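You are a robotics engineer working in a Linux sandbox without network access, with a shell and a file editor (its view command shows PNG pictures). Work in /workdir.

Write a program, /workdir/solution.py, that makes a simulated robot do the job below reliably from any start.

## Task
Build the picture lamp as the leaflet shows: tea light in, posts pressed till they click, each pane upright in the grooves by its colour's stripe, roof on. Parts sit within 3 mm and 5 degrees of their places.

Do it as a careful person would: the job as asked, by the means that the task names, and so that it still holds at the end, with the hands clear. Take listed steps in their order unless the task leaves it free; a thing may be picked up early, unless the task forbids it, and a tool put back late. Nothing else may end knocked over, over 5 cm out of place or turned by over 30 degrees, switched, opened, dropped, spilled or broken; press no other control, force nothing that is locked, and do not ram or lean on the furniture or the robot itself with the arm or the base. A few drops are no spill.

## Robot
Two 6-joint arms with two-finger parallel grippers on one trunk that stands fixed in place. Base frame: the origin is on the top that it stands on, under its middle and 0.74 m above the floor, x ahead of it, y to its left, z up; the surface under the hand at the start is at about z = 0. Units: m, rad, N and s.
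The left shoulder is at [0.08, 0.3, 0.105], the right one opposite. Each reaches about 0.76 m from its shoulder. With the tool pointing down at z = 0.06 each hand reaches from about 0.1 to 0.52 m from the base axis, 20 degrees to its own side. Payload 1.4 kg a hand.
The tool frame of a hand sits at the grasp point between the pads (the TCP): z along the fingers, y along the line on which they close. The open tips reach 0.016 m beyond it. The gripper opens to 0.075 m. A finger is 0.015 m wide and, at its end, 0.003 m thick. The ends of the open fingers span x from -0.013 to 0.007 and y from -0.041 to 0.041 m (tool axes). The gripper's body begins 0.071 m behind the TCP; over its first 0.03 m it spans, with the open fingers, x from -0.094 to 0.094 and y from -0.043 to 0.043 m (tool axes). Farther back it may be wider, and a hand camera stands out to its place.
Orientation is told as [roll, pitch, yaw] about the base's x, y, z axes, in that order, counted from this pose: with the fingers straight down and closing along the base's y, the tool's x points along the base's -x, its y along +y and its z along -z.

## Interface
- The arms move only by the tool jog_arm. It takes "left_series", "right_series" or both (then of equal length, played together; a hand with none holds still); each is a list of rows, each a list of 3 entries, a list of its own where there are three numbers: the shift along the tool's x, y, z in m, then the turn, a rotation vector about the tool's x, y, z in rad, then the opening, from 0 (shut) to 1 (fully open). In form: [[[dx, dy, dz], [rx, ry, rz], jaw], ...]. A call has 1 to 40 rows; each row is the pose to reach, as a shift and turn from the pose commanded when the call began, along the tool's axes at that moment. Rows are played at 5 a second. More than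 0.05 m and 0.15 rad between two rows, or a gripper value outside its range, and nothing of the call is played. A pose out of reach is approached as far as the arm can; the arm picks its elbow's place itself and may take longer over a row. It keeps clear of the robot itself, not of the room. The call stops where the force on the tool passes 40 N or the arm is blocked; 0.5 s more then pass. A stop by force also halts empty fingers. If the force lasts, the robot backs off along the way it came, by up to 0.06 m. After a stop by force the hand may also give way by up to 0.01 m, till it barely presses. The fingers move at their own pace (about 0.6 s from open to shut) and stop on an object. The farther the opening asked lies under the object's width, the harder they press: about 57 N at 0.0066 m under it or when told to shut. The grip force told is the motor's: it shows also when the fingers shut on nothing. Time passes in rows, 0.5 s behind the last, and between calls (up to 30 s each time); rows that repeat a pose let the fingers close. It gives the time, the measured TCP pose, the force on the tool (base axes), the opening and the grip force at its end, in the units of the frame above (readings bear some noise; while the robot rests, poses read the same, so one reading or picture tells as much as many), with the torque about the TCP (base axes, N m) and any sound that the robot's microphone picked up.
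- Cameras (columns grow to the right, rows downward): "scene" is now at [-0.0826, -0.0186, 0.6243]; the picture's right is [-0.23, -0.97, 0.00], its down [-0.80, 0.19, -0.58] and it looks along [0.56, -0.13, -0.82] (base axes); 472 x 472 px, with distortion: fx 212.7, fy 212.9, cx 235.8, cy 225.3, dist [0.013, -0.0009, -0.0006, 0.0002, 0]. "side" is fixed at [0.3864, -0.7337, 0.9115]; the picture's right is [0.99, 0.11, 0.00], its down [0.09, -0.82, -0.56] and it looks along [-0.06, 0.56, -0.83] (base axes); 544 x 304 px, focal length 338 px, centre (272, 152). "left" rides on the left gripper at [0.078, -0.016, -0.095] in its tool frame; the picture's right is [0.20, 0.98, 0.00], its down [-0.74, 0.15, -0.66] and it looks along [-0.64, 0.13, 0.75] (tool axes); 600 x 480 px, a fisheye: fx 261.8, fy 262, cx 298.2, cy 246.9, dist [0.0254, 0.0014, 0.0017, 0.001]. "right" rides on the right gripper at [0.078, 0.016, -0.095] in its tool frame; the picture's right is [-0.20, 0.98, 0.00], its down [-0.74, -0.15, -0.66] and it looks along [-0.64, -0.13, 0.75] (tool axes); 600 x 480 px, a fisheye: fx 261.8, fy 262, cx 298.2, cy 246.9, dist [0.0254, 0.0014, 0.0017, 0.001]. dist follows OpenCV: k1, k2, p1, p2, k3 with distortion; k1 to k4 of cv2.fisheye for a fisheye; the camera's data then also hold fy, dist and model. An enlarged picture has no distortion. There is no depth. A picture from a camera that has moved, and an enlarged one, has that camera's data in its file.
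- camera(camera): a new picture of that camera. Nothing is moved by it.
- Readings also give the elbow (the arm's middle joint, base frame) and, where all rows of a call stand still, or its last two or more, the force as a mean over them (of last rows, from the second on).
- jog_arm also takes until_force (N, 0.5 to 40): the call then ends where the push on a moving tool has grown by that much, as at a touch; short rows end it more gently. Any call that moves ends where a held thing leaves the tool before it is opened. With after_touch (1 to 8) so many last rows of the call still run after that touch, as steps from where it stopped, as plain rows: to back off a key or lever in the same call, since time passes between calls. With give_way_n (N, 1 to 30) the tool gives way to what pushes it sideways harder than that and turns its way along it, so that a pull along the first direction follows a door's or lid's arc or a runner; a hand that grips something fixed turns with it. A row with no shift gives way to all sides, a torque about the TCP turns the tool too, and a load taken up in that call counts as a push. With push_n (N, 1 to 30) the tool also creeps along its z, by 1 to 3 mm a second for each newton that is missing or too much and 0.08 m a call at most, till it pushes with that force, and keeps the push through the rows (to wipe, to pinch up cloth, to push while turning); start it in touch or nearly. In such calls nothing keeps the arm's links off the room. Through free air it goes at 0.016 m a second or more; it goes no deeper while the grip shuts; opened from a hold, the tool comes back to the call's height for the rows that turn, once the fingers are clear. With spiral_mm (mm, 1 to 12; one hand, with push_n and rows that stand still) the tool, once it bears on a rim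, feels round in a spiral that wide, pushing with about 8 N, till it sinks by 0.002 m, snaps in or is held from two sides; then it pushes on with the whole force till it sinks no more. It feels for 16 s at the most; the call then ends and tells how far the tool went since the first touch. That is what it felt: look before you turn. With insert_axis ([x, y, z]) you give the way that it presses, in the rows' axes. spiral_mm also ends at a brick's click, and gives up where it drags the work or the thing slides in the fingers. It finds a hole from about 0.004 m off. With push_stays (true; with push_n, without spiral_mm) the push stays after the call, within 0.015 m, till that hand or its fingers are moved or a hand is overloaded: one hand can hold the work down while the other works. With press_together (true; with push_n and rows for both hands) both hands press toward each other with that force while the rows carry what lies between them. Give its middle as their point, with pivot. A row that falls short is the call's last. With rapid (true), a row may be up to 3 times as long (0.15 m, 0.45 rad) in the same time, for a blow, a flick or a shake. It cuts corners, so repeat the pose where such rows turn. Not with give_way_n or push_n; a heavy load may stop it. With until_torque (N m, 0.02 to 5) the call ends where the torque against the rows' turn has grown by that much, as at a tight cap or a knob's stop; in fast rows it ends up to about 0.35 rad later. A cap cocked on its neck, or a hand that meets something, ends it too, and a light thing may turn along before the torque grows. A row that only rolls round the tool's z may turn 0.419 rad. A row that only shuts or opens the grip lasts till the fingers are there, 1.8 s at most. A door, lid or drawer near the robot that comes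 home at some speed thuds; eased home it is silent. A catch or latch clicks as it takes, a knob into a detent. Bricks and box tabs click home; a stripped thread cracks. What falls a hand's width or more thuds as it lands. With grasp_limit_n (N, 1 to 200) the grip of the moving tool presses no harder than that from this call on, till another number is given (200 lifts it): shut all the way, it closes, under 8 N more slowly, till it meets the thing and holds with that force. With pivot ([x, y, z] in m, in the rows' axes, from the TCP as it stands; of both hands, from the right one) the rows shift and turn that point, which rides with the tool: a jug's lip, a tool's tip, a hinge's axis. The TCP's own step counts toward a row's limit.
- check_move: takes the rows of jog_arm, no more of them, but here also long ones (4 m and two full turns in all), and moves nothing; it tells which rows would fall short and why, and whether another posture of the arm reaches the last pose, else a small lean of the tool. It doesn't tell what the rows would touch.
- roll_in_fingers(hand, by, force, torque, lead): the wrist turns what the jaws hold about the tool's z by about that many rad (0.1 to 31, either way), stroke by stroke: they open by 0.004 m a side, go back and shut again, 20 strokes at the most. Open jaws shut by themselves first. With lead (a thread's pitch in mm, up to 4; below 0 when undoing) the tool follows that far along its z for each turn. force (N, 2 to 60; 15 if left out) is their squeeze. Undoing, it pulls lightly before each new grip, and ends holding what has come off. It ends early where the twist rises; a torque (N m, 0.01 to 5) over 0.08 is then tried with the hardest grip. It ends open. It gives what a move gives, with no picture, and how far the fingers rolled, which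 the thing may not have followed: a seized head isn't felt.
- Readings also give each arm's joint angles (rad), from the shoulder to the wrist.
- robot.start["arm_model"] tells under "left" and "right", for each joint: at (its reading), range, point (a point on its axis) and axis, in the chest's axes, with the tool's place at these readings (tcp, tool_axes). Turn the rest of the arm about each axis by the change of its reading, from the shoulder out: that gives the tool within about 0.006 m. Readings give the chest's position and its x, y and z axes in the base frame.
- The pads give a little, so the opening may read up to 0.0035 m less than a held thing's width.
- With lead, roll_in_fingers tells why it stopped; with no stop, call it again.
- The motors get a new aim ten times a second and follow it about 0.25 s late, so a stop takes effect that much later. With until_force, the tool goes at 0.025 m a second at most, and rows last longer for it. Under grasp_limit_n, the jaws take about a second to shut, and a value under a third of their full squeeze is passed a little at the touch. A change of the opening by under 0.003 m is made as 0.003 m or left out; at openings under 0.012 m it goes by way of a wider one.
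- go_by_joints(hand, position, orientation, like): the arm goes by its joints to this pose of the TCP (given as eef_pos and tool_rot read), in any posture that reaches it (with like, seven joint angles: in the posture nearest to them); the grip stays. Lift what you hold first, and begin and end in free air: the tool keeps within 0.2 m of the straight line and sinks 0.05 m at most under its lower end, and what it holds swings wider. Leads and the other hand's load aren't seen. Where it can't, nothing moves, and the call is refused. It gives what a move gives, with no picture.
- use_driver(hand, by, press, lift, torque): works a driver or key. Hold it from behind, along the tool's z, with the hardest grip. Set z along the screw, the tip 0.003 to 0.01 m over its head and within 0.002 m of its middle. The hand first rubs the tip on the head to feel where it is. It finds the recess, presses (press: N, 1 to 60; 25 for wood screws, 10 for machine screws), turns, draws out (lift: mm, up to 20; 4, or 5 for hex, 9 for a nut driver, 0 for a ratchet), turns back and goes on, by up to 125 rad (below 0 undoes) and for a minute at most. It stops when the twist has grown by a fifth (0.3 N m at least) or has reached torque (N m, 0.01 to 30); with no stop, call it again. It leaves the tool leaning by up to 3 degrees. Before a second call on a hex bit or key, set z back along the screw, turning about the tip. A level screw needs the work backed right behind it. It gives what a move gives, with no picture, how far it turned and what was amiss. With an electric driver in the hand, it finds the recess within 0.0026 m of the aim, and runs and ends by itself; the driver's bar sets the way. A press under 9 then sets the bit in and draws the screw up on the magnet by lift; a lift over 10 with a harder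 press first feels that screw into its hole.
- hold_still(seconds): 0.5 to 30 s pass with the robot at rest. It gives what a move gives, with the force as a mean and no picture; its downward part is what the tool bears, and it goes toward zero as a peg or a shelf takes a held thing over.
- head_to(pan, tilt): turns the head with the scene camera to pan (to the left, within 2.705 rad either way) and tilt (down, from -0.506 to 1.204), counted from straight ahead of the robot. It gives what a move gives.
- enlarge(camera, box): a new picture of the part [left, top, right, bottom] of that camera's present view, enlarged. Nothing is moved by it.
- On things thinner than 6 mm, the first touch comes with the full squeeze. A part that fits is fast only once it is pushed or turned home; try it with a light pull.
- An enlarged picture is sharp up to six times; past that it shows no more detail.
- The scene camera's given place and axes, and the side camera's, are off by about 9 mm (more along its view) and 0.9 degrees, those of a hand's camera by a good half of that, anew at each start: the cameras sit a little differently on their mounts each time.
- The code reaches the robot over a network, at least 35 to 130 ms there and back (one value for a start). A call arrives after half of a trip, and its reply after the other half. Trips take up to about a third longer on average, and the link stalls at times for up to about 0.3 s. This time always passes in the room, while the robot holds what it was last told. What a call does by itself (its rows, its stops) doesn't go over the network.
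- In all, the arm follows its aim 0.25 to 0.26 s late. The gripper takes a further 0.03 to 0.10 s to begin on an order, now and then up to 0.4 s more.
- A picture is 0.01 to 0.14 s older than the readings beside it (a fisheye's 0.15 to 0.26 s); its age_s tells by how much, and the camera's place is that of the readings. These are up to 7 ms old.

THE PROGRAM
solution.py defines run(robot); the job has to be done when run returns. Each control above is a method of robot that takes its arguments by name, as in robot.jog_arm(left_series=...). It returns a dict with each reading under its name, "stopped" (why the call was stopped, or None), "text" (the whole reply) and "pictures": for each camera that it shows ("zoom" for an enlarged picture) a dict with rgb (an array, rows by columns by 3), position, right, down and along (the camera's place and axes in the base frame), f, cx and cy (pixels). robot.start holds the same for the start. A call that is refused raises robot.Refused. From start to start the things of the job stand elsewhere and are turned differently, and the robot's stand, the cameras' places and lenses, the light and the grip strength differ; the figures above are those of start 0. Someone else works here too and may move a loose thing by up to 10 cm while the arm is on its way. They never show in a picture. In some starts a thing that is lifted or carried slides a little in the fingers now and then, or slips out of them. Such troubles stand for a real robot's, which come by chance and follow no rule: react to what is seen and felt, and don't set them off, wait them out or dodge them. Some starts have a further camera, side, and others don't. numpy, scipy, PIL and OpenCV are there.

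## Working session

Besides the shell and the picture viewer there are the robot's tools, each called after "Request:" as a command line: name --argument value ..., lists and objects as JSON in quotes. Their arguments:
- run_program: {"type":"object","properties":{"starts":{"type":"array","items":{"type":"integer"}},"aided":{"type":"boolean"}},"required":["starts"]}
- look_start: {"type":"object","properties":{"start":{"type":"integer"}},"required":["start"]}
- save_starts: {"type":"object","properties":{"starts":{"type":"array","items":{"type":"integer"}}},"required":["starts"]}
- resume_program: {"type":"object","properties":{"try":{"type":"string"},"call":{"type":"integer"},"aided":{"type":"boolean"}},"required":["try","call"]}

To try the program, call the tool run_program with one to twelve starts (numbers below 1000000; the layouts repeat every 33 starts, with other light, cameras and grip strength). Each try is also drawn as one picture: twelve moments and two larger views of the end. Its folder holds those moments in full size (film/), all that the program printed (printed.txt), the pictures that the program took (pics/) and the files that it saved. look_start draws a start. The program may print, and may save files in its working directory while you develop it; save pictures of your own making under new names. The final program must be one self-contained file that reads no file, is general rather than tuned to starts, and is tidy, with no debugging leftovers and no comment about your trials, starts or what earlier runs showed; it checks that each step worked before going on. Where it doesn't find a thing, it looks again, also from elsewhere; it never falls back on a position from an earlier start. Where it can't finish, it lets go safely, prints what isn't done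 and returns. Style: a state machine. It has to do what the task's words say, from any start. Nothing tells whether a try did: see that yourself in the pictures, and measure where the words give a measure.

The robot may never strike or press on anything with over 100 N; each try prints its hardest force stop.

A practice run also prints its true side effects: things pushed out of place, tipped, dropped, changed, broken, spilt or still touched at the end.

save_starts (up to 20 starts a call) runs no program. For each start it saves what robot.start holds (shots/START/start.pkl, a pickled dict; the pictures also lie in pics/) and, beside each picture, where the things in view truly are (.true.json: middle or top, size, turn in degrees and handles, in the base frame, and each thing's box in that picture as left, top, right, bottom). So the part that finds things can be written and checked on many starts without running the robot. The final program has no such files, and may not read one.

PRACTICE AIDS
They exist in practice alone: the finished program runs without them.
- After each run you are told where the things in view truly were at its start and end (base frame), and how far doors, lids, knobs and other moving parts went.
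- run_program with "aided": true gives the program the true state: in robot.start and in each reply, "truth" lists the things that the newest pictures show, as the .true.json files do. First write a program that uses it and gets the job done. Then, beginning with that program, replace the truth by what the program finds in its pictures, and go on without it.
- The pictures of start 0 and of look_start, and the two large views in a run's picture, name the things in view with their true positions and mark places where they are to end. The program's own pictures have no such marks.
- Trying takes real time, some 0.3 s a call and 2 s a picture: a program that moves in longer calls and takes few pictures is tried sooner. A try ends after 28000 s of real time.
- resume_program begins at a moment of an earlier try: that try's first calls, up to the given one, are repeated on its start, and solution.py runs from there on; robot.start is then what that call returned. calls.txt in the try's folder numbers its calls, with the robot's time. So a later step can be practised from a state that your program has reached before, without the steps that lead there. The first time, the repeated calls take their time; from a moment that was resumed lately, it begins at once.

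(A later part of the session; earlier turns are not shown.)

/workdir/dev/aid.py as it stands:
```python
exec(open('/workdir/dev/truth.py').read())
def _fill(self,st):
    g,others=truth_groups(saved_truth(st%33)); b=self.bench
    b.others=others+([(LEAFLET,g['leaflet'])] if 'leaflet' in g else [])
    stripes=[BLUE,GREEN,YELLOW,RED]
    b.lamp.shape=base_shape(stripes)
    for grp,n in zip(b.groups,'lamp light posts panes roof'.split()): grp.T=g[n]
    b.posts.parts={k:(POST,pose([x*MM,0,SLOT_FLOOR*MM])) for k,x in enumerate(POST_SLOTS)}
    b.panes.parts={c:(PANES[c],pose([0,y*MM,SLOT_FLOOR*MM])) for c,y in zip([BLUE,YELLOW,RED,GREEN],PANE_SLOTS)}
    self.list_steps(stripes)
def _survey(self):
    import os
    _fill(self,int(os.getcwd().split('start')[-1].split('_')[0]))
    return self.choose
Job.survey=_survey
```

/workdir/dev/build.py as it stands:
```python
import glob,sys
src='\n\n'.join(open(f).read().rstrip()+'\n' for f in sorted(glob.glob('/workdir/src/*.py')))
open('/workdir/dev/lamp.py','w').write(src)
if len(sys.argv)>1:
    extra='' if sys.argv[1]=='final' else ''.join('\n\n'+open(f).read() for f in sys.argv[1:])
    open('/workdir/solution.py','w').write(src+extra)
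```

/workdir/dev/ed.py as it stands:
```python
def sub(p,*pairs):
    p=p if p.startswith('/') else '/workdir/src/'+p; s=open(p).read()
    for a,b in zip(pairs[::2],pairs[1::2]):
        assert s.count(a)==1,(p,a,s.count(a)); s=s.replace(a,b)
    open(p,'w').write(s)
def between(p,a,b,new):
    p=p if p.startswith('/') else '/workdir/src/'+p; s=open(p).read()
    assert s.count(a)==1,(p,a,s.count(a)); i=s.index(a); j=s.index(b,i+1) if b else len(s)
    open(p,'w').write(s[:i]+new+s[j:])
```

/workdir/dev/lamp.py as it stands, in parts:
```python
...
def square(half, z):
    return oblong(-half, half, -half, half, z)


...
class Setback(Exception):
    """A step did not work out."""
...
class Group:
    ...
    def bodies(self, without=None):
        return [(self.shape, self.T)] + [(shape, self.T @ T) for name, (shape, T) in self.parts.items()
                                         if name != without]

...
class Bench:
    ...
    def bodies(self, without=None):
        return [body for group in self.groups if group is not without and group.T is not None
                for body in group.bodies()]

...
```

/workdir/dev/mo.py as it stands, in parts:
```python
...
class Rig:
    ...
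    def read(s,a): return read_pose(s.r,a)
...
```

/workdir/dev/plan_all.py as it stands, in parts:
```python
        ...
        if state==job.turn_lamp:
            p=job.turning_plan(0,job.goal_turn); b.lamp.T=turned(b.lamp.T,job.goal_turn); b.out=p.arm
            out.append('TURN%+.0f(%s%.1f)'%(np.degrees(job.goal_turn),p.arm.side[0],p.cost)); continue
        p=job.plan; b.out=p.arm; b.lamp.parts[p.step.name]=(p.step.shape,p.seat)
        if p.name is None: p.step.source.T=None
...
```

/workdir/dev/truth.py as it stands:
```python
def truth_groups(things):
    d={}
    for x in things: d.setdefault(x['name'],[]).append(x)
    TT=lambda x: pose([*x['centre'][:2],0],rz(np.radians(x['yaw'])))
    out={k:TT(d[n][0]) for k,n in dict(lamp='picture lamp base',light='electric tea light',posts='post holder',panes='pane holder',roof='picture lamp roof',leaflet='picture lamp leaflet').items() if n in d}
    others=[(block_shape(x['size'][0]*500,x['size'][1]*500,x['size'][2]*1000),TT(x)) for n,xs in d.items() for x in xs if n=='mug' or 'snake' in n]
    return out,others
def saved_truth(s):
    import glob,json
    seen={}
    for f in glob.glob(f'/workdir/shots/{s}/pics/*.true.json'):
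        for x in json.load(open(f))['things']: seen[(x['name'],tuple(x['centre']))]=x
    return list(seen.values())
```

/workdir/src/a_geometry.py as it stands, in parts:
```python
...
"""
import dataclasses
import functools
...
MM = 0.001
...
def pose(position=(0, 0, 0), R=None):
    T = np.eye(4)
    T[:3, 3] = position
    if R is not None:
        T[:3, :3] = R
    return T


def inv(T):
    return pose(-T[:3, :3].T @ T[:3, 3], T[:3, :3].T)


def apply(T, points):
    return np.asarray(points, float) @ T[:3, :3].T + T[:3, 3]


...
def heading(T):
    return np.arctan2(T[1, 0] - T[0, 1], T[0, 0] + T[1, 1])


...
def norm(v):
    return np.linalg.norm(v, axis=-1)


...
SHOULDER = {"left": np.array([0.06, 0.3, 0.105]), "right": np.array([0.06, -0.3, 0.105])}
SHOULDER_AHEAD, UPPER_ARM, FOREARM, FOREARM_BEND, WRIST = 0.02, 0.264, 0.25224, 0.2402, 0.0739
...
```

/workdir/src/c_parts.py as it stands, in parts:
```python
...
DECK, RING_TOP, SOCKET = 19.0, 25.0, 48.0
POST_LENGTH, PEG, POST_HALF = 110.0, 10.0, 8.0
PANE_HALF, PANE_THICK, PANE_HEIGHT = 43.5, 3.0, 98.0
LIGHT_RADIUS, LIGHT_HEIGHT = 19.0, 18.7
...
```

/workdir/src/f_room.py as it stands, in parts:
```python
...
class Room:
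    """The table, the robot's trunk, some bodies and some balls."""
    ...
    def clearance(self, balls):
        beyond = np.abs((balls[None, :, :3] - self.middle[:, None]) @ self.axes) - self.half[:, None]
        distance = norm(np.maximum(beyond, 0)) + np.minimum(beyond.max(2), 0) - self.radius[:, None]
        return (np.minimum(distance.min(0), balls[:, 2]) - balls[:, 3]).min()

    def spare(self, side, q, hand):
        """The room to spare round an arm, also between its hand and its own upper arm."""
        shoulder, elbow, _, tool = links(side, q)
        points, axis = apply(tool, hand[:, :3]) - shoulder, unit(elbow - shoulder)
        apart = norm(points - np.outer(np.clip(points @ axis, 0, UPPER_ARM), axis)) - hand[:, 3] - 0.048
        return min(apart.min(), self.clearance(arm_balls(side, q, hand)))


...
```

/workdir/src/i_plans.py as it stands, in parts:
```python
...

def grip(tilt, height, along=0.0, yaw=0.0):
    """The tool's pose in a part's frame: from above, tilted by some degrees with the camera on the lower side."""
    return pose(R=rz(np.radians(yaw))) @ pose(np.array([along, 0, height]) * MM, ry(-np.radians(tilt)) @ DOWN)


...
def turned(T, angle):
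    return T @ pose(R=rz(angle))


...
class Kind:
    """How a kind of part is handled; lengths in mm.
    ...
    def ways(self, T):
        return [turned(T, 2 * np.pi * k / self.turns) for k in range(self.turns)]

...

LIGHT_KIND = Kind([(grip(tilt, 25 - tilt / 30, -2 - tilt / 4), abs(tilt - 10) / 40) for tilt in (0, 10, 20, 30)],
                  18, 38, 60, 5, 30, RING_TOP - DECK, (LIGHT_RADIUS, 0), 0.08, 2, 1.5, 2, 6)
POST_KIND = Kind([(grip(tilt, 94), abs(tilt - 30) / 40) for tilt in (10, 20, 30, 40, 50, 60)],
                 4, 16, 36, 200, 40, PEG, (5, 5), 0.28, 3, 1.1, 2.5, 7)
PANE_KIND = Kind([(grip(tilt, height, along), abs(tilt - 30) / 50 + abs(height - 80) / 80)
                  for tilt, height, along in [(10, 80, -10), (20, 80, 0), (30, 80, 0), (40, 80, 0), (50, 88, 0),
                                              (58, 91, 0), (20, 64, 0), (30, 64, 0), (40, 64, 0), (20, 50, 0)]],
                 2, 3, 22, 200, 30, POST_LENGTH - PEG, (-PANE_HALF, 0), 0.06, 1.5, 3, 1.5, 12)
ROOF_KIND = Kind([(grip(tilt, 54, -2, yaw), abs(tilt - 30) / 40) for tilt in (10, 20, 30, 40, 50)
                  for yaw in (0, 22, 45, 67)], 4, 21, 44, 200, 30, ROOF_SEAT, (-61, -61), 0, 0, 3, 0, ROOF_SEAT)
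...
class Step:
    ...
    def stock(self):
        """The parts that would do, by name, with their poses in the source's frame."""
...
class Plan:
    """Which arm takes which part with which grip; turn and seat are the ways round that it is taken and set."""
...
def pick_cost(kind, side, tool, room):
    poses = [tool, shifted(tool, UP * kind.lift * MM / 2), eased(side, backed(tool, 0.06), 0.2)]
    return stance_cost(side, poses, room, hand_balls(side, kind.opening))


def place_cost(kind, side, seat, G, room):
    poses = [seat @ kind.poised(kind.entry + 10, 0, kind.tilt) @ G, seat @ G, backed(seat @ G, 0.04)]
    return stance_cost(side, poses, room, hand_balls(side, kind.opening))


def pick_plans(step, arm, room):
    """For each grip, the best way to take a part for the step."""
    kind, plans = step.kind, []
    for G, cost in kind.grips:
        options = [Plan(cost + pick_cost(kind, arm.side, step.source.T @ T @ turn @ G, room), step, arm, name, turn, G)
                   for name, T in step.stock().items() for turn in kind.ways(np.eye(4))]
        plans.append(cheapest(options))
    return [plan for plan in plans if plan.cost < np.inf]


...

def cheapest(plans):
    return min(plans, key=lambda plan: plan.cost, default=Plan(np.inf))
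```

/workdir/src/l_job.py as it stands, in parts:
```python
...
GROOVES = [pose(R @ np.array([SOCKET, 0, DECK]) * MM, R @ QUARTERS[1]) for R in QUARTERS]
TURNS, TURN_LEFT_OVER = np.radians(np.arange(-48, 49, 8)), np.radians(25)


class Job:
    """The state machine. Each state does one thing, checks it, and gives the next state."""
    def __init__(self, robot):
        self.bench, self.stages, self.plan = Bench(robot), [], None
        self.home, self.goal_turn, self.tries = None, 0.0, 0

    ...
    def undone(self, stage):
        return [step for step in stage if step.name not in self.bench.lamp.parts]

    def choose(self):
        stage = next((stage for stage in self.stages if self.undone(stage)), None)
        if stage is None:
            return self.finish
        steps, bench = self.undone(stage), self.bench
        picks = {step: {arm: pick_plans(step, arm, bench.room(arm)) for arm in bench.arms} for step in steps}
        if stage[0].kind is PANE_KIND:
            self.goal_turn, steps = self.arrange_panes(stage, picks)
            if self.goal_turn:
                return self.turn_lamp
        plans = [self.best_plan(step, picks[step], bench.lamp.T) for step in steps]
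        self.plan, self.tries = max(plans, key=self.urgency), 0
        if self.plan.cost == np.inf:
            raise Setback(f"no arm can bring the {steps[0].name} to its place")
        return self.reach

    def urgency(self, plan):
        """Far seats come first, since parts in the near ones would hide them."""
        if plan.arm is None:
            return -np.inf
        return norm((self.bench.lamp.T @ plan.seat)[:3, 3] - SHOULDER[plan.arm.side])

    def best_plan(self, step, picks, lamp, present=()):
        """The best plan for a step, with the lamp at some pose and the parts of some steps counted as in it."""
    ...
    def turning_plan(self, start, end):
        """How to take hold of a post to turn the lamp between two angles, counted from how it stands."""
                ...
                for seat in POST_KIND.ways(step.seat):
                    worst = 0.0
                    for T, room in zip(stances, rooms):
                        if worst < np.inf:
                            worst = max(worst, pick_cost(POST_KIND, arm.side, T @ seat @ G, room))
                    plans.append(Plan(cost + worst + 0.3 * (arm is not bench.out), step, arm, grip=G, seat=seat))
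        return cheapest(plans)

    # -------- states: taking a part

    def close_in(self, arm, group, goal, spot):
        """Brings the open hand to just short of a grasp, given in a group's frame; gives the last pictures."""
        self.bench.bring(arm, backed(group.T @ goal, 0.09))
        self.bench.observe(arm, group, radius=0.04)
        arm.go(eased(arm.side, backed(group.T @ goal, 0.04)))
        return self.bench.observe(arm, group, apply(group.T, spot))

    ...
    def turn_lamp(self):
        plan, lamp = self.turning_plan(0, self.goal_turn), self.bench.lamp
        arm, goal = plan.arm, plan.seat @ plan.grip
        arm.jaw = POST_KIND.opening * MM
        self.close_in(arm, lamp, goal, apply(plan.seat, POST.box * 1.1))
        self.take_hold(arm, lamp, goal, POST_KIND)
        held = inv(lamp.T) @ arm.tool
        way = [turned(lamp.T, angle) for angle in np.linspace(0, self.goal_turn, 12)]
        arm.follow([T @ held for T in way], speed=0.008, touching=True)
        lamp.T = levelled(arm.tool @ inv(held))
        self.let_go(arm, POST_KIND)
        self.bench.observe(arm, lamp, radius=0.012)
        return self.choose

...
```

```bash
cd /workdir && python3 - <<'E'
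exec(open('dev/ed.py').read())
between('i_plans.py','LIGHT_KIND = ','POST_KIND = ','''LIGHT_KIND = Kind([(grip(tilt, 8 + np.hypot(16, 7.3) * np.cos(np.radians(abs(tilt) - 25)), -1 - tilt / 6),
                    abs(tilt - 10) / 40) for tilt in (10, 20, 0, 30, 38, 45, -10, -20)],
                  18, 38, 60, 5, 30, RING_TOP - DECK, (LIGHT_RADIUS, 0), 0.08, 2, 1.5, 2, 6)
''')
between('i_plans.py','PANE_KIND = ','ROOF_KIND = ','''PANE_KIND = Kind([(grip(tilt, height, along), abs(tilt - 30) / 50 + abs(height - 80) / 80 + abs(along) / 60)
                  for tilt, height, along in [(10, 80, -10), (20, 80, 0), (30, 80, 0), (40, 80, 0), (50, 88, 0),
                                              (58, 91, 0), (20, 64, 0), (30, 64, 0), (40, 64, 0), (20, 50, 0),
                                              (45, 89, -18), (55, 90, -18), (0, 64, 18), (-15, 64, 18)]],
                 2, 3, 22, 200, 30, POST_LENGTH - PEG, (-PANE_HALF, 0), 0.06, 1.5, 3, 1.5, 12)
''')
between('i_plans.py','def pick_plans','def cheapest','')
between('i_plans.py','def cheapest',None,'''def cheapest(plans):
    return min(plans, key=lambda plan: plan.cost, default=Plan(np.inf))


class Planner:
    """Weighs the ways to do the steps, for the bench as it stands; failures counts what has gone wrong before."""

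    def __init__(self, bench, failures):
        self.bench, self.failures = bench, failures
        self.rooms = {arm: bench.room(arm) for arm in bench.arms}
        self.pick = functools.cache(self.pick)

    def choices(self, step, grips):
        """The arms and grips for a step, the cheapest first."""
        return sorted((Plan(cost + 0.3 * (arm is not self.bench.out) + self.failures[step.name, arm, id(G)]
                            + 0.3 * self.failures[step.name, arm], step, arm, grip=G)
                       for arm in self.bench.arms for G, cost in grips), key=lambda plan: plan.cost)

    def room(self, arm, lamp, present=()):
        """The room with the lamp at some pose, and the parts of some steps counted as in it."""
        group = self.bench.lamp
        parts = [(group.shape, np.eye(4)), *group.parts.values(), *((step.shape, step.seat) for step in present)]
        return self.bench.room(arm, group, [(shape, lamp @ T) for shape, T in parts])

    def pick(self, step, arm, grip_bytes):
        """The best way to take a part for a step with some grip."""
        kind, G = step.kind, np.frombuffer(grip_bytes).reshape(4, 4)
        return cheapest(Plan(pick_cost(kind, arm.side, step.source.T @ T @ turn @ G, self.rooms[arm]), name=name, turn=turn)
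                        for name, T in step.stock().items() for turn in kind.ways(np.eye(4)))

    def plan(self, step, lamp, present=()):
        """The best plan for a step, with the lamp at some pose."""
        kind, best = step.kind, Plan(np.inf)
        rooms = {arm: self.room(arm, lamp, present) for arm in self.bench.arms}
        for plan in self.choices(step, kind.grips):
            if plan.cost < best.cost:
                pick = self.pick(step, plan.arm, plan.grip.tobytes())
                for seat in kind.ways(step.seat) if plan.cost + pick.cost < best.cost else ():
                    cost = plan.cost + pick.cost + place_cost(kind, plan.arm.side, lamp @ seat, plan.grip, rooms[plan.arm])
                    best = cheapest([best, dataclasses.replace(plan, cost=cost, name=pick.name, turn=pick.turn, seat=seat)])
        return best

    def turning(self, posts, start, end):
        """How to take hold of a post to turn the lamp between two angles, counted from how it stands."""
        bench, best = self.bench, Plan(np.inf)
        around = Room(bench.bodies(bench.lamp) + bench.others)
        for angle in np.linspace(start, end, 12)[1:]:
            rim = apply(turned(bench.lamp.T, angle), square(70, DECK / 2))
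            if around.clearance(np.column_stack([rim, np.zeros(4)])) < 4 * MM:
                return best
        stances = [turned(bench.lamp.T, angle) for angle in np.linspace(start, end, 4)]
        rooms = {arm: [self.room(arm, T) for T in stances] for arm in bench.arms}
        for plan in (plan for step in posts for plan in self.choices(step, POST_KIND.grips[1:5])):
            for seat in POST_KIND.ways(plan.step.seat):
                worst = 0.0
                for T, room in zip(stances, rooms[plan.arm]):
                    if plan.cost + worst < best.cost:
                        worst = max(worst, pick_cost(POST_KIND, plan.arm.side, T @ seat @ plan.grip, room))
                best = cheapest([best, dataclasses.replace(plan, cost=plan.cost + worst, seat=seat)])
        return best

    def arrange(self, posts, pairs, now):
        """By how much to turn the lamp now, and which panes to set then.

        The wrist cannot hold a pane upright that faces the arm squarely. So one facing pair of panes may go in
        with the lamp turned any way, and the other pair with the lamp back near the way it stood.
        now: how far the lamp is turned from that way.
        """
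        lamp, pairs = self.bench.lamp.T, sorted(pairs, key=len)
        panes = pairs[0] + pairs[1]

        @functools.cache
        def cost(pair, turn):
            return sum(self.plan(step, turned(lamp, turn - now), panes).cost for step in pairs[pair])

        @functools.cache
        def effort(start, end):
            return 0 if start == end else 2 + abs(end - start) + self.turning(posts, start - now, end - now).cost

        if cost(0, now) + cost(1, now) < 1.4 * len(panes) and abs(now) < TURN_LEFT_OVER:
            return 0.0, panes
        turns = [now, *TURNS] if len(pairs[1]) == 2 else [now]
        options = sorted((cost(pair, first) + cost(1 - pair, last) + 2 * (first != now) + 2 * (last != first),
                          pair, first, last)
                         for pair in ((0, 1) if len(pairs[0]) == 2 else (0,))
                         for first in (turns if pairs[0] else [now]) for last in turns if abs(last) < TURN_LEFT_OVER)
        best = np.inf, 0.0, panes
        for least, pair, first, last in options:
            if least < best[0]:
                total = cost(pair, first) + cost(1 - pair, last) + effort(now, first) + effort(first, last)
                if total < best[0]:
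                    best = (total, first - now, pairs[pair]) if pairs[pair] else (total, last - now, pairs[1])
        return best[1:]
''')
sub('i_plans.py','def grip(tilt','TURNS, TURN_LEFT_OVER = np.radians(np.arange(-48, 49, 8)), np.radians(25)\n\n\ndef grip(tilt')
sub('l_job.py','TURNS, TURN_LEFT_OVER = np.radians(np.arange(-48, 49, 8)), np.radians(25)\n','')
between('l_job.py','    def choose(self):','    # -------- states: taking a part','''    def choose(self):
        stage = next((stage for stage in self.stages if self.undone(stage)), None)
        if stage is None:
            return self.finish
        steps, lamp, planner = self.undone(stage), self.bench.lamp.T, Planner(self.bench, self.failures)
        if stage[0].kind is PANE_KIND:
            pairs = [self.undone(stage[k::2]) for k in (0, 1)]
            self.goal_turn, steps = planner.arrange(self.stages[1], pairs, heading(inv(self.home) @ lamp))
            if self.goal_turn:
                self.plan = planner.turning(self.stages[1], 0, self.goal_turn)
                return self.turn_lamp
        self.plan, self.tries = max((planner.plan(step, lamp) for step in steps), key=self.urgency), 0
        if self.plan.cost == np.inf:
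            raise Setback(f"no arm can bring the {steps[0].name} to its place")
        return self.reach

    def urgency(self, plan):
        """Far seats come first, since parts in the near ones would hide them."""
        if plan.arm is None:
            return -np.inf
        return norm((self.bench.lamp.T @ plan.seat)[:3, 3] - SHOULDER[plan.arm.side])

''')
sub('l_job.py','self.home, self.goal_turn, self.tries = None, 0.0, 0','self.home, self.goal_turn, self.tries, self.failures = None, 0.0, 0, collections.Counter()',
 'plan, lamp = self.turning_plan(0, self.goal_turn), self.bench.lamp','plan, lamp = self.plan, self.bench.lamp')
sub('a_geometry.py','import dataclasses','import collections\nimport dataclasses')
sub('f_room.py','''        apart = norm(points - np.outer(np.clip(points @ axis, 0, UPPER_ARM), axis)) - hand[:, 3] - 0.048
''','''        along = np.clip(points @ axis, 0, UPPER_ARM)
        apart = norm(points - np.outer(along, axis)) - hand[:, 3] - np.interp(along, [0.01, 0.05], [0.048, 0.038])
''')
sub('/workdir/dev/plan_all.py','p=job.turning_plan(0,job.goal_turn)','p=job.plan')
E
python3 dev/build.py && (python3 dev/plan_all.py $(seq 0 2 32) > out/p0.txt & python3 dev/plan_all.py $(seq 1 2 31) > out/p1.txt; wait; sort -n out/p0.txt out/p1.txt)
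```

```text
 0 T:r10/0.3 P:r30/0.0 P:r30/0.0 P:r30/0.0 P:r30/0.0 TURN-24(r0.0) g:r40z64/0.7 y:r30/0.0 b:r30/0.0 r:r30z64/0.4 R:r30/0.0 1s
 1 T:l10/0.3 P:l30/0.0 P:l30/0.0 P:l30/0.0 P:l30/0.0 TURN-24(l0.0) b:r30/0.3 y:r30/0.0 r:l20/2.0 g:r40z64/0.7 R:l30/0.3 1s
 2 T:l20/1.6 P:l30/0.0 P:l30/0.0 P:l30/0.0 P:l30/0.0 TURN-24(l0.0) y:l30/0.0 r:l30/0.0 g:l30/0.0 b:l30/0.0 R:l30/0.0 1s
 3 T:l10/0.3 P:l30/0.0 P:l30/0.0 P:l30/0.1 P:l10/0.5 b:r50z88/0.8 TURN-16(r0.0) r:r58z91/0.7 g:r40/0.2 y:r40/0.2 R:l30/0.3 1s
 4 T:r20/0.6 P:r50/0.5 P:l40/0.6 P:l30/0.0 P:r30/0.3 b:l50z88/0.8 y:l40/0.2 r:r30/0.3 g:r40/0.2 R:r40/0.2 1s
 5 T:l10/0.3 P:l30/0.0 P:l30/0.0 P:l30/0.0 P:l20/0.2 r:l30z64/0.5 b:l30/0.0 y:l30/0.0 g:l40z64/0.8 R:l30/0.0 1s
 6 T:r10/0.3 P:r40/0.2 P:r30/0.0 P:r30/0.0 P:r30/0.0 TURN-24(r0.0) g:r30z64/0.2 y:r30/0.0 b:r30/0.0 r:r30/0.0 R:r40/0.2 1s
 7 T:l10/0.3 P:l50/0.5 P:l40/0.2 P:l30/0.0 P:l30/0.0 y:l30/0.0 b:l30/0.0 r:r20/0.9 g:r30/0.0 R:l30/0.3 1s
 8 T:r10/0.3 P:r40/0.2 P:r30/0.0 P:r30/0.0 P:r40/0.2 TURN+32(r0.0) y:l58z91/1.0 b:l45z89/1.7 TURN-8(l0.1) r:r30/0.3 g:r30/0.0 R:r50/0.5 2s
 9 T:r10/0.3 P:r30/0.0 P:r30/0.0 P:r30/0.0 P:r40/0.2 TURN-24(r0.0) y:r30z64/0.4 r:r30/0.0 g:r30/0.0 b:r30z64/0.2 R:r30/0.0 1s
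10 T:l10/0.3 P:l30/0.0 P:l30/0.0 P:l30/0.1 P:l10/0.6 TURN-48(l0.0) b:l30/0.2 y:l30/0.1 TURN+40(l0.0) g:l30z64/0.3 r:l30/0.0 R:l30/0.0 3s
11 T:l10/0.3 P:l30/0.0 P:l30/0.0 P:l30/0.0 P:l30/0.0 r:r50z88/0.8 b:r50z88/0.5 g:r30/0.0 y:r30/0.0 R:l30/0.3 0s
12 T:l10/0.3 P:l30/0.0 P:l30/0.0 P:l30/0.0 P:l20/0.2 y:r30/0.3 b:r30/0.0 TURN+24(r0.0) r:r58z91/0.7 g:r30/0.2 R:l30/0.3 1s
13 T:r10/0.3 P:r50/0.5 P:l30/0.3 P:l30/0.0 P:l30/0.0 b:l30/0.0 r:r30/0.3 g:r30/0.0 y:r40/0.2 R:l30/0.3 1s
14 T:l10/0.3 P:l50/0.5 P:l40/0.2 P:l30/0.0 P:l30/0.0 TURN-24(l0.0) r:l30z64/2.2 y:r30/0.3 b:r30/0.0 g:r30z64/0.2 R:l30/0.3 1s
15 T:l10/0.3 P:l40/0.2 P:l30/0.0 P:l30/0.0 P:l30/0.0 g:r40/0.5 r:r30/0.0 b:l30/0.4 y:l30z64/0.5 R:l30/0.1 1s
16 T:r10/0.3 P:r30/0.0 P:r30/0.0 P:r30/0.1 P:r10/0.5 TURN+48(r0.0) y:r30/0.2 b:r30/0.1 TURN-24(r0.0) g:r30/0.0 r:r20/0.3 R:r30/0.0 4s
17 T:r10/0.3 P:r40/0.2 P:r30/0.0 P:r30/0.0 P:r40/0.2 TURN-40(r0.0) y:r30/0.1 b:r30/0.0 TURN+16(r0.0) r:r30/0.0 g:r20/0.3 R:r40/0.2 2s
18 T:r10/0.3 P:l40/0.6 P:l30/0.0 P:l30/0.0 P:r30/0.3 b:r20z50/1.0 r:r30/0.0 g:r20/0.3 y:r20z50/1.3 R:r30/0.0 1s
19 T:r10/0.3 P:r30/0.0 P:r30/0.0 P:r30/0.0 P:r30/0.0 g:r30z64/0.3 y:r30/0.0 b:r30/0.0 r:r30/0.0 R:r40/0.2 0s
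20 T:l10/0.3 P:l30/0.0 P:l30/0.0 P:l30/0.0 P:l30/0.2 r:r50z88/0.9 g:r50z88/0.5 y:l30/0.3 b:l30/0.0 R:l30/0.0 0s
21 T:l10/0.3 P:l40/0.2 P:l40/0.2 P:l30/0.0 P:l30/0.0 r:l30/0.0 b:r20/2.0 g:l30/0.3 y:r30/0.3 R:l30/0.5 1s
22 T:r20/0.6 P:r60/0.8 P:r50/0.5 P:r30/0.0 P:r50/0.5 g:r40z64/0.4 r:r30/0.0 TURN-16(r0.0) b:r50z88/0.5 y:r30/0.0 R:l40/0.6 2s
23 T:l10/0.3 P:l30/0.0 P:l30/0.0 P:l30/0.0 P:l30/0.0 y:l30z64/0.3 g:l30/0.1 r:l30/0.0 b:l30z64/0.3 R:l30/0.0 0s
24 T:l10/0.3 P:l30/0.0 P:l30/0.0 P:l30/0.0 P:l20/0.2 y:r58z91/1.2 b:r50z88/0.5 g:l30/0.3 r:l30/0.0 R:l30/0.0 1s
25 T:r10/0.4 P:r50/0.5 P:r40/0.2 P:r30/0.0 P:r40/0.2 TURN-40(r0.0) y:r40z64/0.4 b:r30/0.0 TURN+16(r0.0) r:r30/0.0 g:r30/0.0 R:r40/0.2 3s
26 T:l10/0.3 P:l30/0.0 P:l30/0.0 P:l30/0.0 P:l20/0.2 y:r30z64/0.5 r:r30/0.0 g:r30/0.1 b:l30z64/1.3 R:l30/0.0 1s
27 T:r10/0.3 P:r30/0.0 P:r30/0.0 P:l30/0.3 P:l30/0.0 TURN+24(l0.0) y:r30/0.5 g:r30/0.0 r:r30/0.0 b:r30/0.0 R:r30/0.0 1s
28 T:l0/0.7 P:l30/0.0 P:l30/0.0 P:l20/0.2 P:l30/0.0 r:r58z91/1.0 g:r58z91/0.7 b:l30/0.3 y:l30/0.0 R:l30/0.0 1s
29 T:r10/0.3 P:r30/0.0 P:r30/0.0 P:r30/0.0 P:r30/0.0 b:l50z88/0.9 r:r30/0.3 g:r30/0.0 y:r30/0.1 R:r30/0.0 0s
30 T:r10/0.8 P:r30/0.0 P:r30/0.0 P:r30/0.0 P:r30/0.0 b:r40z64/0.9 r:r30/0.0 g:r30/0.0 y:r30z64/0.4 R:r30/0.0 1s
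31 T:r10/0.3 P:r30/0.0 P:r30/0.0 P:r30/0.0 P:r30/0.0 b:r58z91/2.7 r:r20z64/0.4 g:r30/0.0 y:r40/0.3 R:r30/0.0 0s
32 T:r10/0.3 P:l40/0.6 P:l50/0.5 P:l30/0.0 P:l30/0.0 b:l40/0.2 y:l30/0.0 g:l40/0.2 r:r30/0.3 R:l30/0.3 1s
```

```bash
cd /workdir && python3 dev/build.py dev/aid.py dev/hook.py
```

```text
(no output)
```

Request:
run_program --starts '[26,2,16]' --aided true

```text
start 26: the program ran to its end; ended at 159 s after 168 calls; force stops 0; side effects: gr post1 is still touched; picture: runs/020_start26/film.png
truly, at the start (base frame, m): picture lamp base middle [0.197, 0.075, 0.013], turned 97.0 degrees; electric tea light middle [0.136, -0.048, 0.018], turned -45.0 degrees; red picture pane middle [0.382, -0.155, 0.054], turned -63.0 degrees; blue picture pane middle [0.309, -0.192, 0.054], turned -63.0 degrees; green picture pane middle [0.422, -0.135, 0.054], turned -63.0 degrees; yellow picture pane middle [0.347, -0.173, 0.054], turned -63.0 degrees; picture lamp roof middle [0.489, 0.113, 0.028], turned -19.0 degrees; corner post middle [0.346, 0.3, 0.06], turned -96.0 degrees; corner post middle [0.341, 0.255, 0.06], turned -96.0 degrees; corner post middle [0.336, 0.211, 0.06], turned -96.0 degrees; corner post middle [0.331, 0.166, 0.06], turned -96.0 degrees; post holder middle [0.339, 0.233, 0.015], turned -96.0 degrees; pane holder middle [0.364, -0.164, 0.012], turned -63.0 degrees; picture lamp leaflet middle [0.703, 0.087, 0.133], turned -89.0 degrees; snake plant middle [0.705, -0.578, 0.25], turned -71.0 degrees
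truly, at the end (base frame, m): picture lamp base middle [0.197, 0.075, 0.013], turned 97.0 degrees; electric tea light middle [0.197, 0.075, 0.037], turned 95.0 degrees; red picture pane middle [0.382, -0.155, 0.054], turned -63.0 degrees; blue picture pane middle [0.309, -0.192, 0.054], turned -63.0 degrees; green picture pane middle [0.422, -0.135, 0.054], turned -63.0 degrees; yellow picture pane middle [0.347, -0.173, 0.054], turned -63.0 degrees; picture lamp roof middle [0.489, 0.113, 0.028], turned -19.0 degrees; corner post middle [0.253, 0.032, 0.084], turned -174.0 degrees; corner post middle [0.341, 0.255, 0.06], turned -96.0 degrees; corner post middle [0.336, 0.211, 0.06], turned -96.0 degrees; corner post middle [0.331, 0.166, 0.06], turned -96.0 degrees; post holder middle [0.339, 0.233, 0.015], turned -96.0 degrees; pane holder middle [0.364, -0.164, 0.012], turned -63.0 degrees; picture lamp leaflet middle [0.703, 0.087, 0.133], turned -89.0 degrees
DEV Setback('the post 3 does not go in')

start 2: the program ran to its end; ended at 31 s after 15 calls; force stops 0; side effects: gr candle is still touched; picture: runs/020_start2/film.png
truly, at the start (base frame, m): picture lamp base middle [0.394, 0.323, 0.013], turned 164.0 degrees; electric tea light middle [0.142, 0.273, 0.018], turned 175.0 degrees; red picture pane middle [0.326, 0.082, 0.054], turned -96.0 degrees; blue picture pane middle [0.245, 0.091, 0.054], turned -96.0 degrees; green picture pane middle [0.371, 0.077, 0.054], turned -96.0 degrees; yellow picture pane middle [0.287, 0.086, 0.054], turned -96.0 degrees; picture lamp roof middle [0.461, 0.645, 0.028], turned -67.0 degrees; corner post middle [0.319, 0.682, 0.06], turned -131.0 degrees; corner post middle [0.289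, 0.648, 0.06], turned -131.0 degrees; corner post middle [0.26, 0.614, 0.06], turned -131.0 degrees; corner post middle [0.23, 0.58, 0.06], turned -131.0 degrees; snake plant middle [0.598, -0.282, 0.25], turned -74.0 degrees; picture lamp leaflet middle [0.645, 0.313, 0.133], turned -94.0 degrees; pane holder middle [0.307, 0.084, 0.012], turned -96.0 degrees; post holder middle [0.275, 0.631, 0.015], turned -131.0 degrees
truly, at the end (base frame, m): picture lamp base middle [0.394, 0.323, 0.013], turned 164.0 degrees; electric tea light middle [0.361, 0.324, 0.105], turned 45.0 degrees; red picture pane middle [0.326, 0.082, 0.054], turned -96.0 degrees; blue picture pane middle [0.245, 0.091, 0.054], turned -96.0 degrees; green picture pane middle [0.371, 0.077, 0.054], turned -96.0 degrees; yellow picture pane middle [0.287, 0.086, 0.054], turned -96.0 degrees; picture lamp roof middle [0.461, 0.645, 0.028], turned -67.0 degrees; corner post middle [0.319, 0.682, 0.06], turned -131.0 degrees; corner post middle [0.289, 0.648, 0.06], turned -131.0 degrees; corner post middle [0.26, 0.614, 0.06], turned -131.0 degrees; corner post middle [0.23, 0.58, 0.06], turned -131.0 degrees; pane holder middle [0.307, 0.084, 0.012], turned -96.0 degrees; picture lamp leaflet middle [0.645, 0.313, 0.133], turned -94.0 degrees; post holder middle [0.275, 0.631, 0.015], turned -131.0 degrees
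DEV Lost('the base is not seen')

start 16: the program ran to its end; ended at 206 s after 255 calls; force stops 0; side effects: gr post2 is still touched; picture: runs/020_start16/film.png
truly, at the start (base frame, m): picture lamp base middle [0.252, -0.229, 0.013], turned -160.0 degrees; electric tea light middle [0.324, -0.403, 0.018], turned -40.0 degrees; red picture pane middle [0.344, -0.552, 0.054], turned -102.0 degrees; blue picture pane middle [0.264, -0.536, 0.054], turned -102.0 degrees; green picture pane middle [0.388, -0.562, 0.054], turned -102.0 degrees; yellow picture pane middle [0.305, -0.544, 0.054], turned -102.0 degrees; picture lamp roof middle [0.505, -0.001, 0.028], turned -79.0 degrees; corner post middle [0.276, 0.11, 0.06], turned -108.0 degrees; corner post middle [0.261, 0.068, 0.06], turned -108.0 degrees; corner post middle [0.247, 0.025, 0.06], turned -108.0 degrees; corner post middle [0.233, -0.018, 0.06], turned -108.0 degrees; picture lamp leaflet middle [0.644, -0.309, 0.133], turned -85.0 degrees; pane holder middle [0.325, -0.548, 0.012], turned -102.0 degrees; post holder middle [0.254, 0.046, 0.015], turned -108.0 degrees; mug middle [0.714, 0.378, 0.048], turned 53.0 degrees
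truly, at the end (base frame, m): picture lamp base middle [0.252, -0.229, 0.013], turned -160.0 degrees; electric tea light middle [0.252, -0.228, 0.037], turned 20.0 degrees; red picture pane middle [0.344, -0.552, 0.054], turned -102.0 degrees; blue picture pane middle [0.264, -0.536, 0.054], turned -102.0 degrees; green picture pane middle [0.388, -0.562, 0.054], turned -102.0 degrees; yellow picture pane middle [0.305, -0.544, 0.054], turned -102.0 degrees; picture lamp roof middle [0.505, -0.001, 0.028], turned -79.0 degrees; corner post middle [0.223, -0.291, 0.064], turned -70.0 degrees; corner post middle [0.204, -0.211, 0.09], turned -74.0 degrees; corner post middle [0.247, 0.025, 0.06], turned -108.0 degrees; corner post middle [0.233, -0.018, 0.06], turned -108.0 degrees; post holder middle [0.254, 0.046, 0.015], turned -108.0 degrees; pane holder middle [0.325, -0.548, 0.012], turned -102.0 degrees; picture lamp leaflet middle [0.644, -0.309, 0.133], turned -85.0 degrees
DEV Setback('the post 4 does not go in')
```

```bash
cd /workdir && grep -v "  fit\|  kf\|jog" runs/020_start26/trace.txt | cut -c1-200
```

```text
    0 c000 == prepare
   10 c004 == survey
   10 c004 == choose
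   10 c004 == reach tea light left tilt 10 z 25 cost 0.31
   19 c009 == grasp
   27 c013 == carry
   33 c016 watch [-1.4 -1.5 52.1] rot [-0.3 -1.4  2.3] F [ 1.8 -4.1  0.6] lag [1.9 0.2 0. ] inhand [ -1.9  -0.1  -4.2 | -0.6 -5.4 -0.1] open 37.1
   33 c016 == line_up
   36 c019 watch [-2.2  1.3 13.2] rot [0.3 9.1 0.7] F [-0.7  0.2  1. ] lag [ 0.  -0.4 -0.9] inhand [ -0.6   0.0  -2.7 | -0.6 -0.4 -0.1] open 37.1
   38 c022 watch [-2.2  2.   7.2] rot [-0.3  5.1 -0.1] F [-0.1  1.5 -0.1] lag [ 1.  -0.9  0.7] inhand [ -1.1   0.2  -2.1 | -0.5 -0.6 -0.2] open 37.1
   40 c025 watch [-3.5  0.7  7. ] rot [-0.4  4.9 -0.1] F [-1.5  2.  -1.5] lag [ 1.4 -1.   0.6] inhand [ -1.3   0.3  -1.9 | -0.4 -0.8 -0.3] open 37.1
   42 c028 watch [-1.2 -1.5  8.2] rot [-0.1  3.7  0. ] F [ 0.9 -0.2  0. ] lag [-0.4  1.3 -0.1] inhand [ -1.7   0.3  -1.5 | -0.4 -1.2 -0.3] open 37.1
   42 c028 == enter
   43 c031 watch [-2.2  0.   5. ] rot [ 0.4  4.1 -0. ] F [-0.9  0.5  0.8] lag [ 0.5 -0.  -0.6] inhand [ -1.9   0.4  -1.3 | -0.4 -1.2 -0.4] open 37.1
   46 c034 watch [1.7 0.5 0.8] rot [0.2 4.  0.1] F [ 3.  -2.6 -1.1] lag [0.1 0.1 0.2] inhand [ -1.9   0.4  -1.3 | -0.4 -1.3 -0.4] open 37.1
   48 c037 watch [1.  0.4 1. ] rot [ 0.1  0.5 -0.1] F [ 3.7 -1.   1.5] lag [-1.1 -0.2 -0.4] inhand [ -1.5   0.3  -1.7 | -0.5 -0.9 -0.4] open 37.1
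   48 c037 == lower
   48 c037 == set_down
   50 c040 watch [1.4 0.5 1. ] rot [ 0.3 -0.3 -0. ] F [ 3.8 -2.2  7.2] lag [-1.1 -0.4 -2.4] inhand [ -1.9   0.3  -1.3 | -0.5 -1.4 -0.4] open 37.1
   50 c040 == release
   54 c042 == inspect
   54 c044 inspect tea light 0.7805755395683454 [ -0.2  -0.2   0.0 |  0.1 -0.1  0.3]
   54 c044 == choose
   54 c044 == reach post 3 left tilt 30 z 94 cost 0.00
   62 c049 == grasp
   68 c053 == carry
   73 c056 watch [-1.3 -2.  46.2] rot [-12.   10.9   0.9] F [-4.2 -2.9 -3. ] lag [ 1.1 -2.4  0.7] inhand [ -2.4   0.7   2.8 | -0.2 -2.0 -0.2] open 15.2
   73 c056 == line_up
   76 c059 watch [-2.8 -4.4 17.9] rot [-11.7  11.4   0.3] F [2.8 3.5 1.4] lag [0.4 2.  0.3] inhand [ -2.6   0.9   3.9 | -0.3 -2.4 -0.2] open 15.2
   78 c062 watch [-4.1 -3.4 15.5] rot [-11.6  12.5   0.1] F [0.7 1.1 1.3] lag [ 0.2  0.9 -1.6] inhand [ -1.1   0.6   2.6 | -0.3 -1.2 -0.5] open 15.2
   80 c065 watch [-2.5 -2.1  9.9] rot [-11.2  11.4  -0.3] F [4.  2.6 1.4] lag [ 0.3 -1.3  1.2] inhand [ -1.4   0.7   3.6 | -0.3 -1.8 -0.5] open 15.0
   80 c065 == enter
   82 c068 watch [-2.8 -1.1  9.8] rot [-11.2  11.8  -0.1] F [2.1 0.9 1.1] lag [ 0.1 -0.5  0.3] inhand [ -1.1   0.6   2.2 | -0.4 -1.3 -0.7] open 15.0
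   84 c071 watch [-4.2 -1.8  8.4] rot [-11.2  12.2  -0.1] F [4.4 2.5 0.9] lag [0.9 0.1 1. ] inhand [ -0.9   0.5   1.6 | -0.3 -0.9 -0.8] open 15.0
   86 c074 watch [2.3 3.2 7.3] rot [-9.1  8.4 -0. ] F [4.3 4.4 6.2] lag [-0.1 -0.4 -1.9] inhand [ -1.1   0.6   2.6 | -0.4 -1.3 -0.7] open 15.0
   88 c077 watch [2.9 3.7 8.2] rot [ 1.  -1.4  0.2] F [-0.7  0.9 13.1] lag [-2.  -2.6 -4.4] inhand [ -1.1   0.6   2.6 | -0.4 -1.4 -0.7] open 15.0
   88 c077 == withdraw
   90 c080 watch [ 4.5  4.5 18.8] rot [ 1.1 -1.6  0.2] F [ 0.6  0.5 -3.4] lag [-1.2 -1.5  0.5] inhand [ -1.0   0.5   2.4 | -0.4 -1.3 -0.7] open 15.0
   90 c080 == line_up
   94 c083 watch [ 1.5 -1.7 19.8] rot [-11.   10.3  -0.1] F [-3.5 -4.6 -2.1] lag [ 0.3  0.3 -0. ] inhand [ -2.3   0.8   2.4 | -0.4 -1.9 -0.4] open 15.0
   96 c086 watch [-2.6 -4.  12.6] rot [-11.7  11.8  -0.3] F [-4.  -3.3 -1.9] lag [-0.3  1.1 -0.9] inhand [ -1.2   0.7   3.3 | -0.3 -1.5 -0.5] open 15.0
   98 c089 watch [-2.3 -3.5 12.9] rot [-11.6  11.5  -0.2] F [-3.  -2.6 -1.2] lag [-0.3  0.8 -0.8] inhand [ -1.3   0.7   3.4 | -0.3 -1.7 -0.5] open 15.0
  100 c092 watch [-2.8 -1.9 12. ] rot [-11.4  11.7   0.3] F [-1.8 -3.1 -2.7] lag [-0.1 -0.3  0.4] inhand [ -0.9   0.6   3.0 | -0.3 -1.4 -0.6] open 15.0
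  100 c092 == enter
  102 c095 watch [-1.7 -1.8  7.5] rot [-11.3  10.5   0.3] F [4.5 2.6 1. ] lag [ 0.7 -0.2  0.9] inhand [ -2.6   0.9   4.0 | -0.4 -2.6 -0.3] open 15.0
  104 c098 watch [-0.7  2.   6.9] rot [-9.8  9.8  0.2] F [4.7 3.9 3.2] lag [ 0.6 -0.1 -0.5] inhand [ -1.3   0.7   3.2 | -0.3 -1.7 -0.4] open 15.0
  107 c101 watch [-1.4  2.1  9. ] rot [ 0.5 -0.2 -0.5] F [-0.8  2.5  9.9] lag [ 0.6 -1.9 -4. ] inhand [ -0.7   0.2   1.3 |  0.0 -1.0 -0.2] open 15.0
  107 c101 == withdraw
  109 c104 watch [-2.7  2.  19.5] rot [ 0.5  0.2 -0.6] F [-1.4 -1.7 -2.4] lag [ 0.9 -1.7  1.3] inhand [ -0.5   0.1   0.4 |  0.1 -0.7  0.0] open 15.0
  109 c104 == line_up
  112 c107 watch [ 1.3  0.5 19.9] rot [-10.7  10.4  -0. ] F [-3.6 -4.1 -2.6] lag [ 0.1 -0.6 -0.2] inhand [ -1.9   0.6   0.7 | -0.0 -1.3  0.1] open 15.0
  114 c110 watch [-3.3 -3.3 12.3] rot [-11.7  11.9   0.1] F [0.7 0.7 1.4] lag [-0.   0.6 -0.8] inhand [ -0.8   0.4   1.6 |  0.0 -0.8 -0.1] open 15.0
  116 c113 watch [-2.7 -2.8 10.1] rot [-11.4  11.5   0.2] F [4.1 2.4 1.2] lag [0.5 0.2 1. ] inhand [ -1.0   0.6   2.4 | -0.2 -1.2 -0.4] open 15.0
  116 c113 == enter
  118 c116 watch [-3.  -2.   9.3] rot [-11.4  11.4   0.4] F [ 0.5 -0.5 -1.7] lag [ 0.6 -0.3 -0.2] inhand [ -1.0   0.6   2.5 | -0.3 -1.3 -0.5] open 15.0
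  120 c119 watch [2.  2.2 7.3] rot [-9.4  8.8  0.2] F [3.8 4.8 5. ] lag [-0.6  1.  -1.1] inhand [ -1.0   0.6   2.4 | -0.3 -1.3 -0.5] open 15.0
  123 c122 watch [2.4 2.7 8.2] rot [ 0.6 -0.7 -0.3] F [0.8 2.1 9.7] lag [-1.8 -2.5 -5. ] inhand [ -1.0   0.6   2.4 | -0.3 -1.3 -0.6] open 15.0
  123 c122 == withdraw
  125 c125 watch [ 3.5  1.2 20.3] rot [ 0.7 -1.  -0.4] F [-1.1 -0.6 -3.8] lag [-1.2  0.5 -0.8] inhand [ -1.0   0.6   2.4 | -0.4 -1.4 -0.6] open 15.0
  125 c125 == line_up
  128 c128 watch [-0.  -1.5 19.4] rot [-11.4  10.7  -0.3] F [2.5 2.2 0.9] lag [ 1.2 -0.5 -0. ] inhand [ -2.2   0.8   2.7 | -0.4 -2.1 -0.4] open 15.0
  130 c131 watch [-3.5 -2.7 13.3] rot [-11.6  11.6  -0.2] F [1.4 1.2 2.2] lag [ 0.2  0.9 -0.6] inhand [ -1.2   0.7   3.2 | -0.3 -1.7 -0.4] open 15.0
  132 c134 watch [-3.3 -2.5 12.8] rot [-11.6  11.6  -0.1] F [-3.2 -1.8  0. ] lag [ 0.3  0.1 -0.5] inhand [ -1.1   0.7   3.1 | -0.4 -1.7 -0.5] open 15.0
  132 c134 == enter
  134 c137 watch [-2.  -2.5  7.9] rot [-11.4  11.1   0.3] F [3.7 3.6 1.4] lag [0.1 0.5 0.8] inhand [ -1.2   0.7   3.0 | -0.4 -1.8 -0.5] open 15.0
  136 c140 watch [3.3 1.5 7.3] rot [-9.5  9.1  0.3] F [3.1 3.7 7.3] lag [-1.2 -0.1 -0.9] inhand [ -0.9   0.6   2.4 | -0.4 -1.4 -0.6] open 15.0
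  139 c143 watch [3.3 1.9 8.6] rot [ 0.6 -0.9  0.2] F [-1.2  2.3 11.1] lag [-2.7 -1.5 -4.4] inhand [ -0.7   0.5   1.8 | -0.4 -1.0 -0.8] open 15.0
  139 c143 == withdraw
  141 c146 watch [ 3.9  1.7 18.7] rot [ 1.  -1.   0.7] F [-3.9 -2.  -3.2] lag [-1.6 -0.3  0.7] inhand [ -0.7   0.5   1.8 | -0.4 -0.9 -0.9] open 15.0
  141 c146 == line_up
  145 c149 watch [ 1.1 -1.7 18.3] rot [-11.   10.3  -0.3] F [-3.9 -2.4 -2.3] lag [1.2 0.  0.3] inhand [ -1.1   0.7   3.2 | -0.4 -1.6 -0.6] open 15.0
  147 c152 watch [-1.7 -3.4 13.8] rot [-11.5  10.9  -0.3] F [-0.6 -1.4  1.1] lag [ 0.2  0.7 -0.9] inhand [ -1.2   0.7   3.3 | -0.4 -1.8 -0.5] open 15.0
  148 c155 watch [-2.9 -3.3 12.5] rot [-11.7  11.7  -0.1] F [-3.4 -1.6 -1.6] lag [0.2 1.3 0.1] inhand [ -1.0   0.6   2.9 | -0.3 -1.5 -0.5] open 15.0
  150 c158 watch [-2.8 -3.  11.6] rot [-11.7  11.6   0. ] F [-3.  -3.3 -2.5] lag [ 0.1 -0.2  0.4] inhand [ -1.1   0.7   3.1 | -0.4 -1.7 -0.4] open 15.0
  150 c158 == enter
  152 c161 watch [-1.6 -2.3  7.9] rot [-11.5  11.2   0. ] F [3.3 2.1 0.2] lag [-0.3 -0.1  0.8] inhand [ -1.2   0.7   3.1 | -0.4 -1.9 -0.4] open 15.0
  154 c164 watch [2.9 2.8 7. ] rot [-9.3  8.6  0.1] F [3.5 4.4 5.5] lag [-1.1  0.2 -0.8] inhand [ -1.1   0.6   3.0 | -0.3 -1.8 -0.5] open 15.0
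  157 c167 watch [4.2 3.4 7. ] rot [ 0.9 -1.2 -0.3] F [-0.5 -0.  12.5] lag [-3.  -2.4 -4.1] inhand [ -1.3   0.8   3.9 | -0.4 -2.1 -0.3] open 15.0
  157 c167 == withdraw
  159 c168 Traceback (most recent call last):
  File "solution.py", line 1658, in run
    _run(_S['robot'])
    ~~~~^^^^^^^^^^^^^
  File "solution.py", line 1546, in run
    state = state()
  File "solution.py", line 1641, in g
    return f(s,*a,**k)
  File "solution.py", line 1470, in withdraw
    raise Setback(f"the {self.plan.step.name} does not go in")
<run_path>.Setback: the post 3 does not go in

  159 c168 cpu 23.630126429
```

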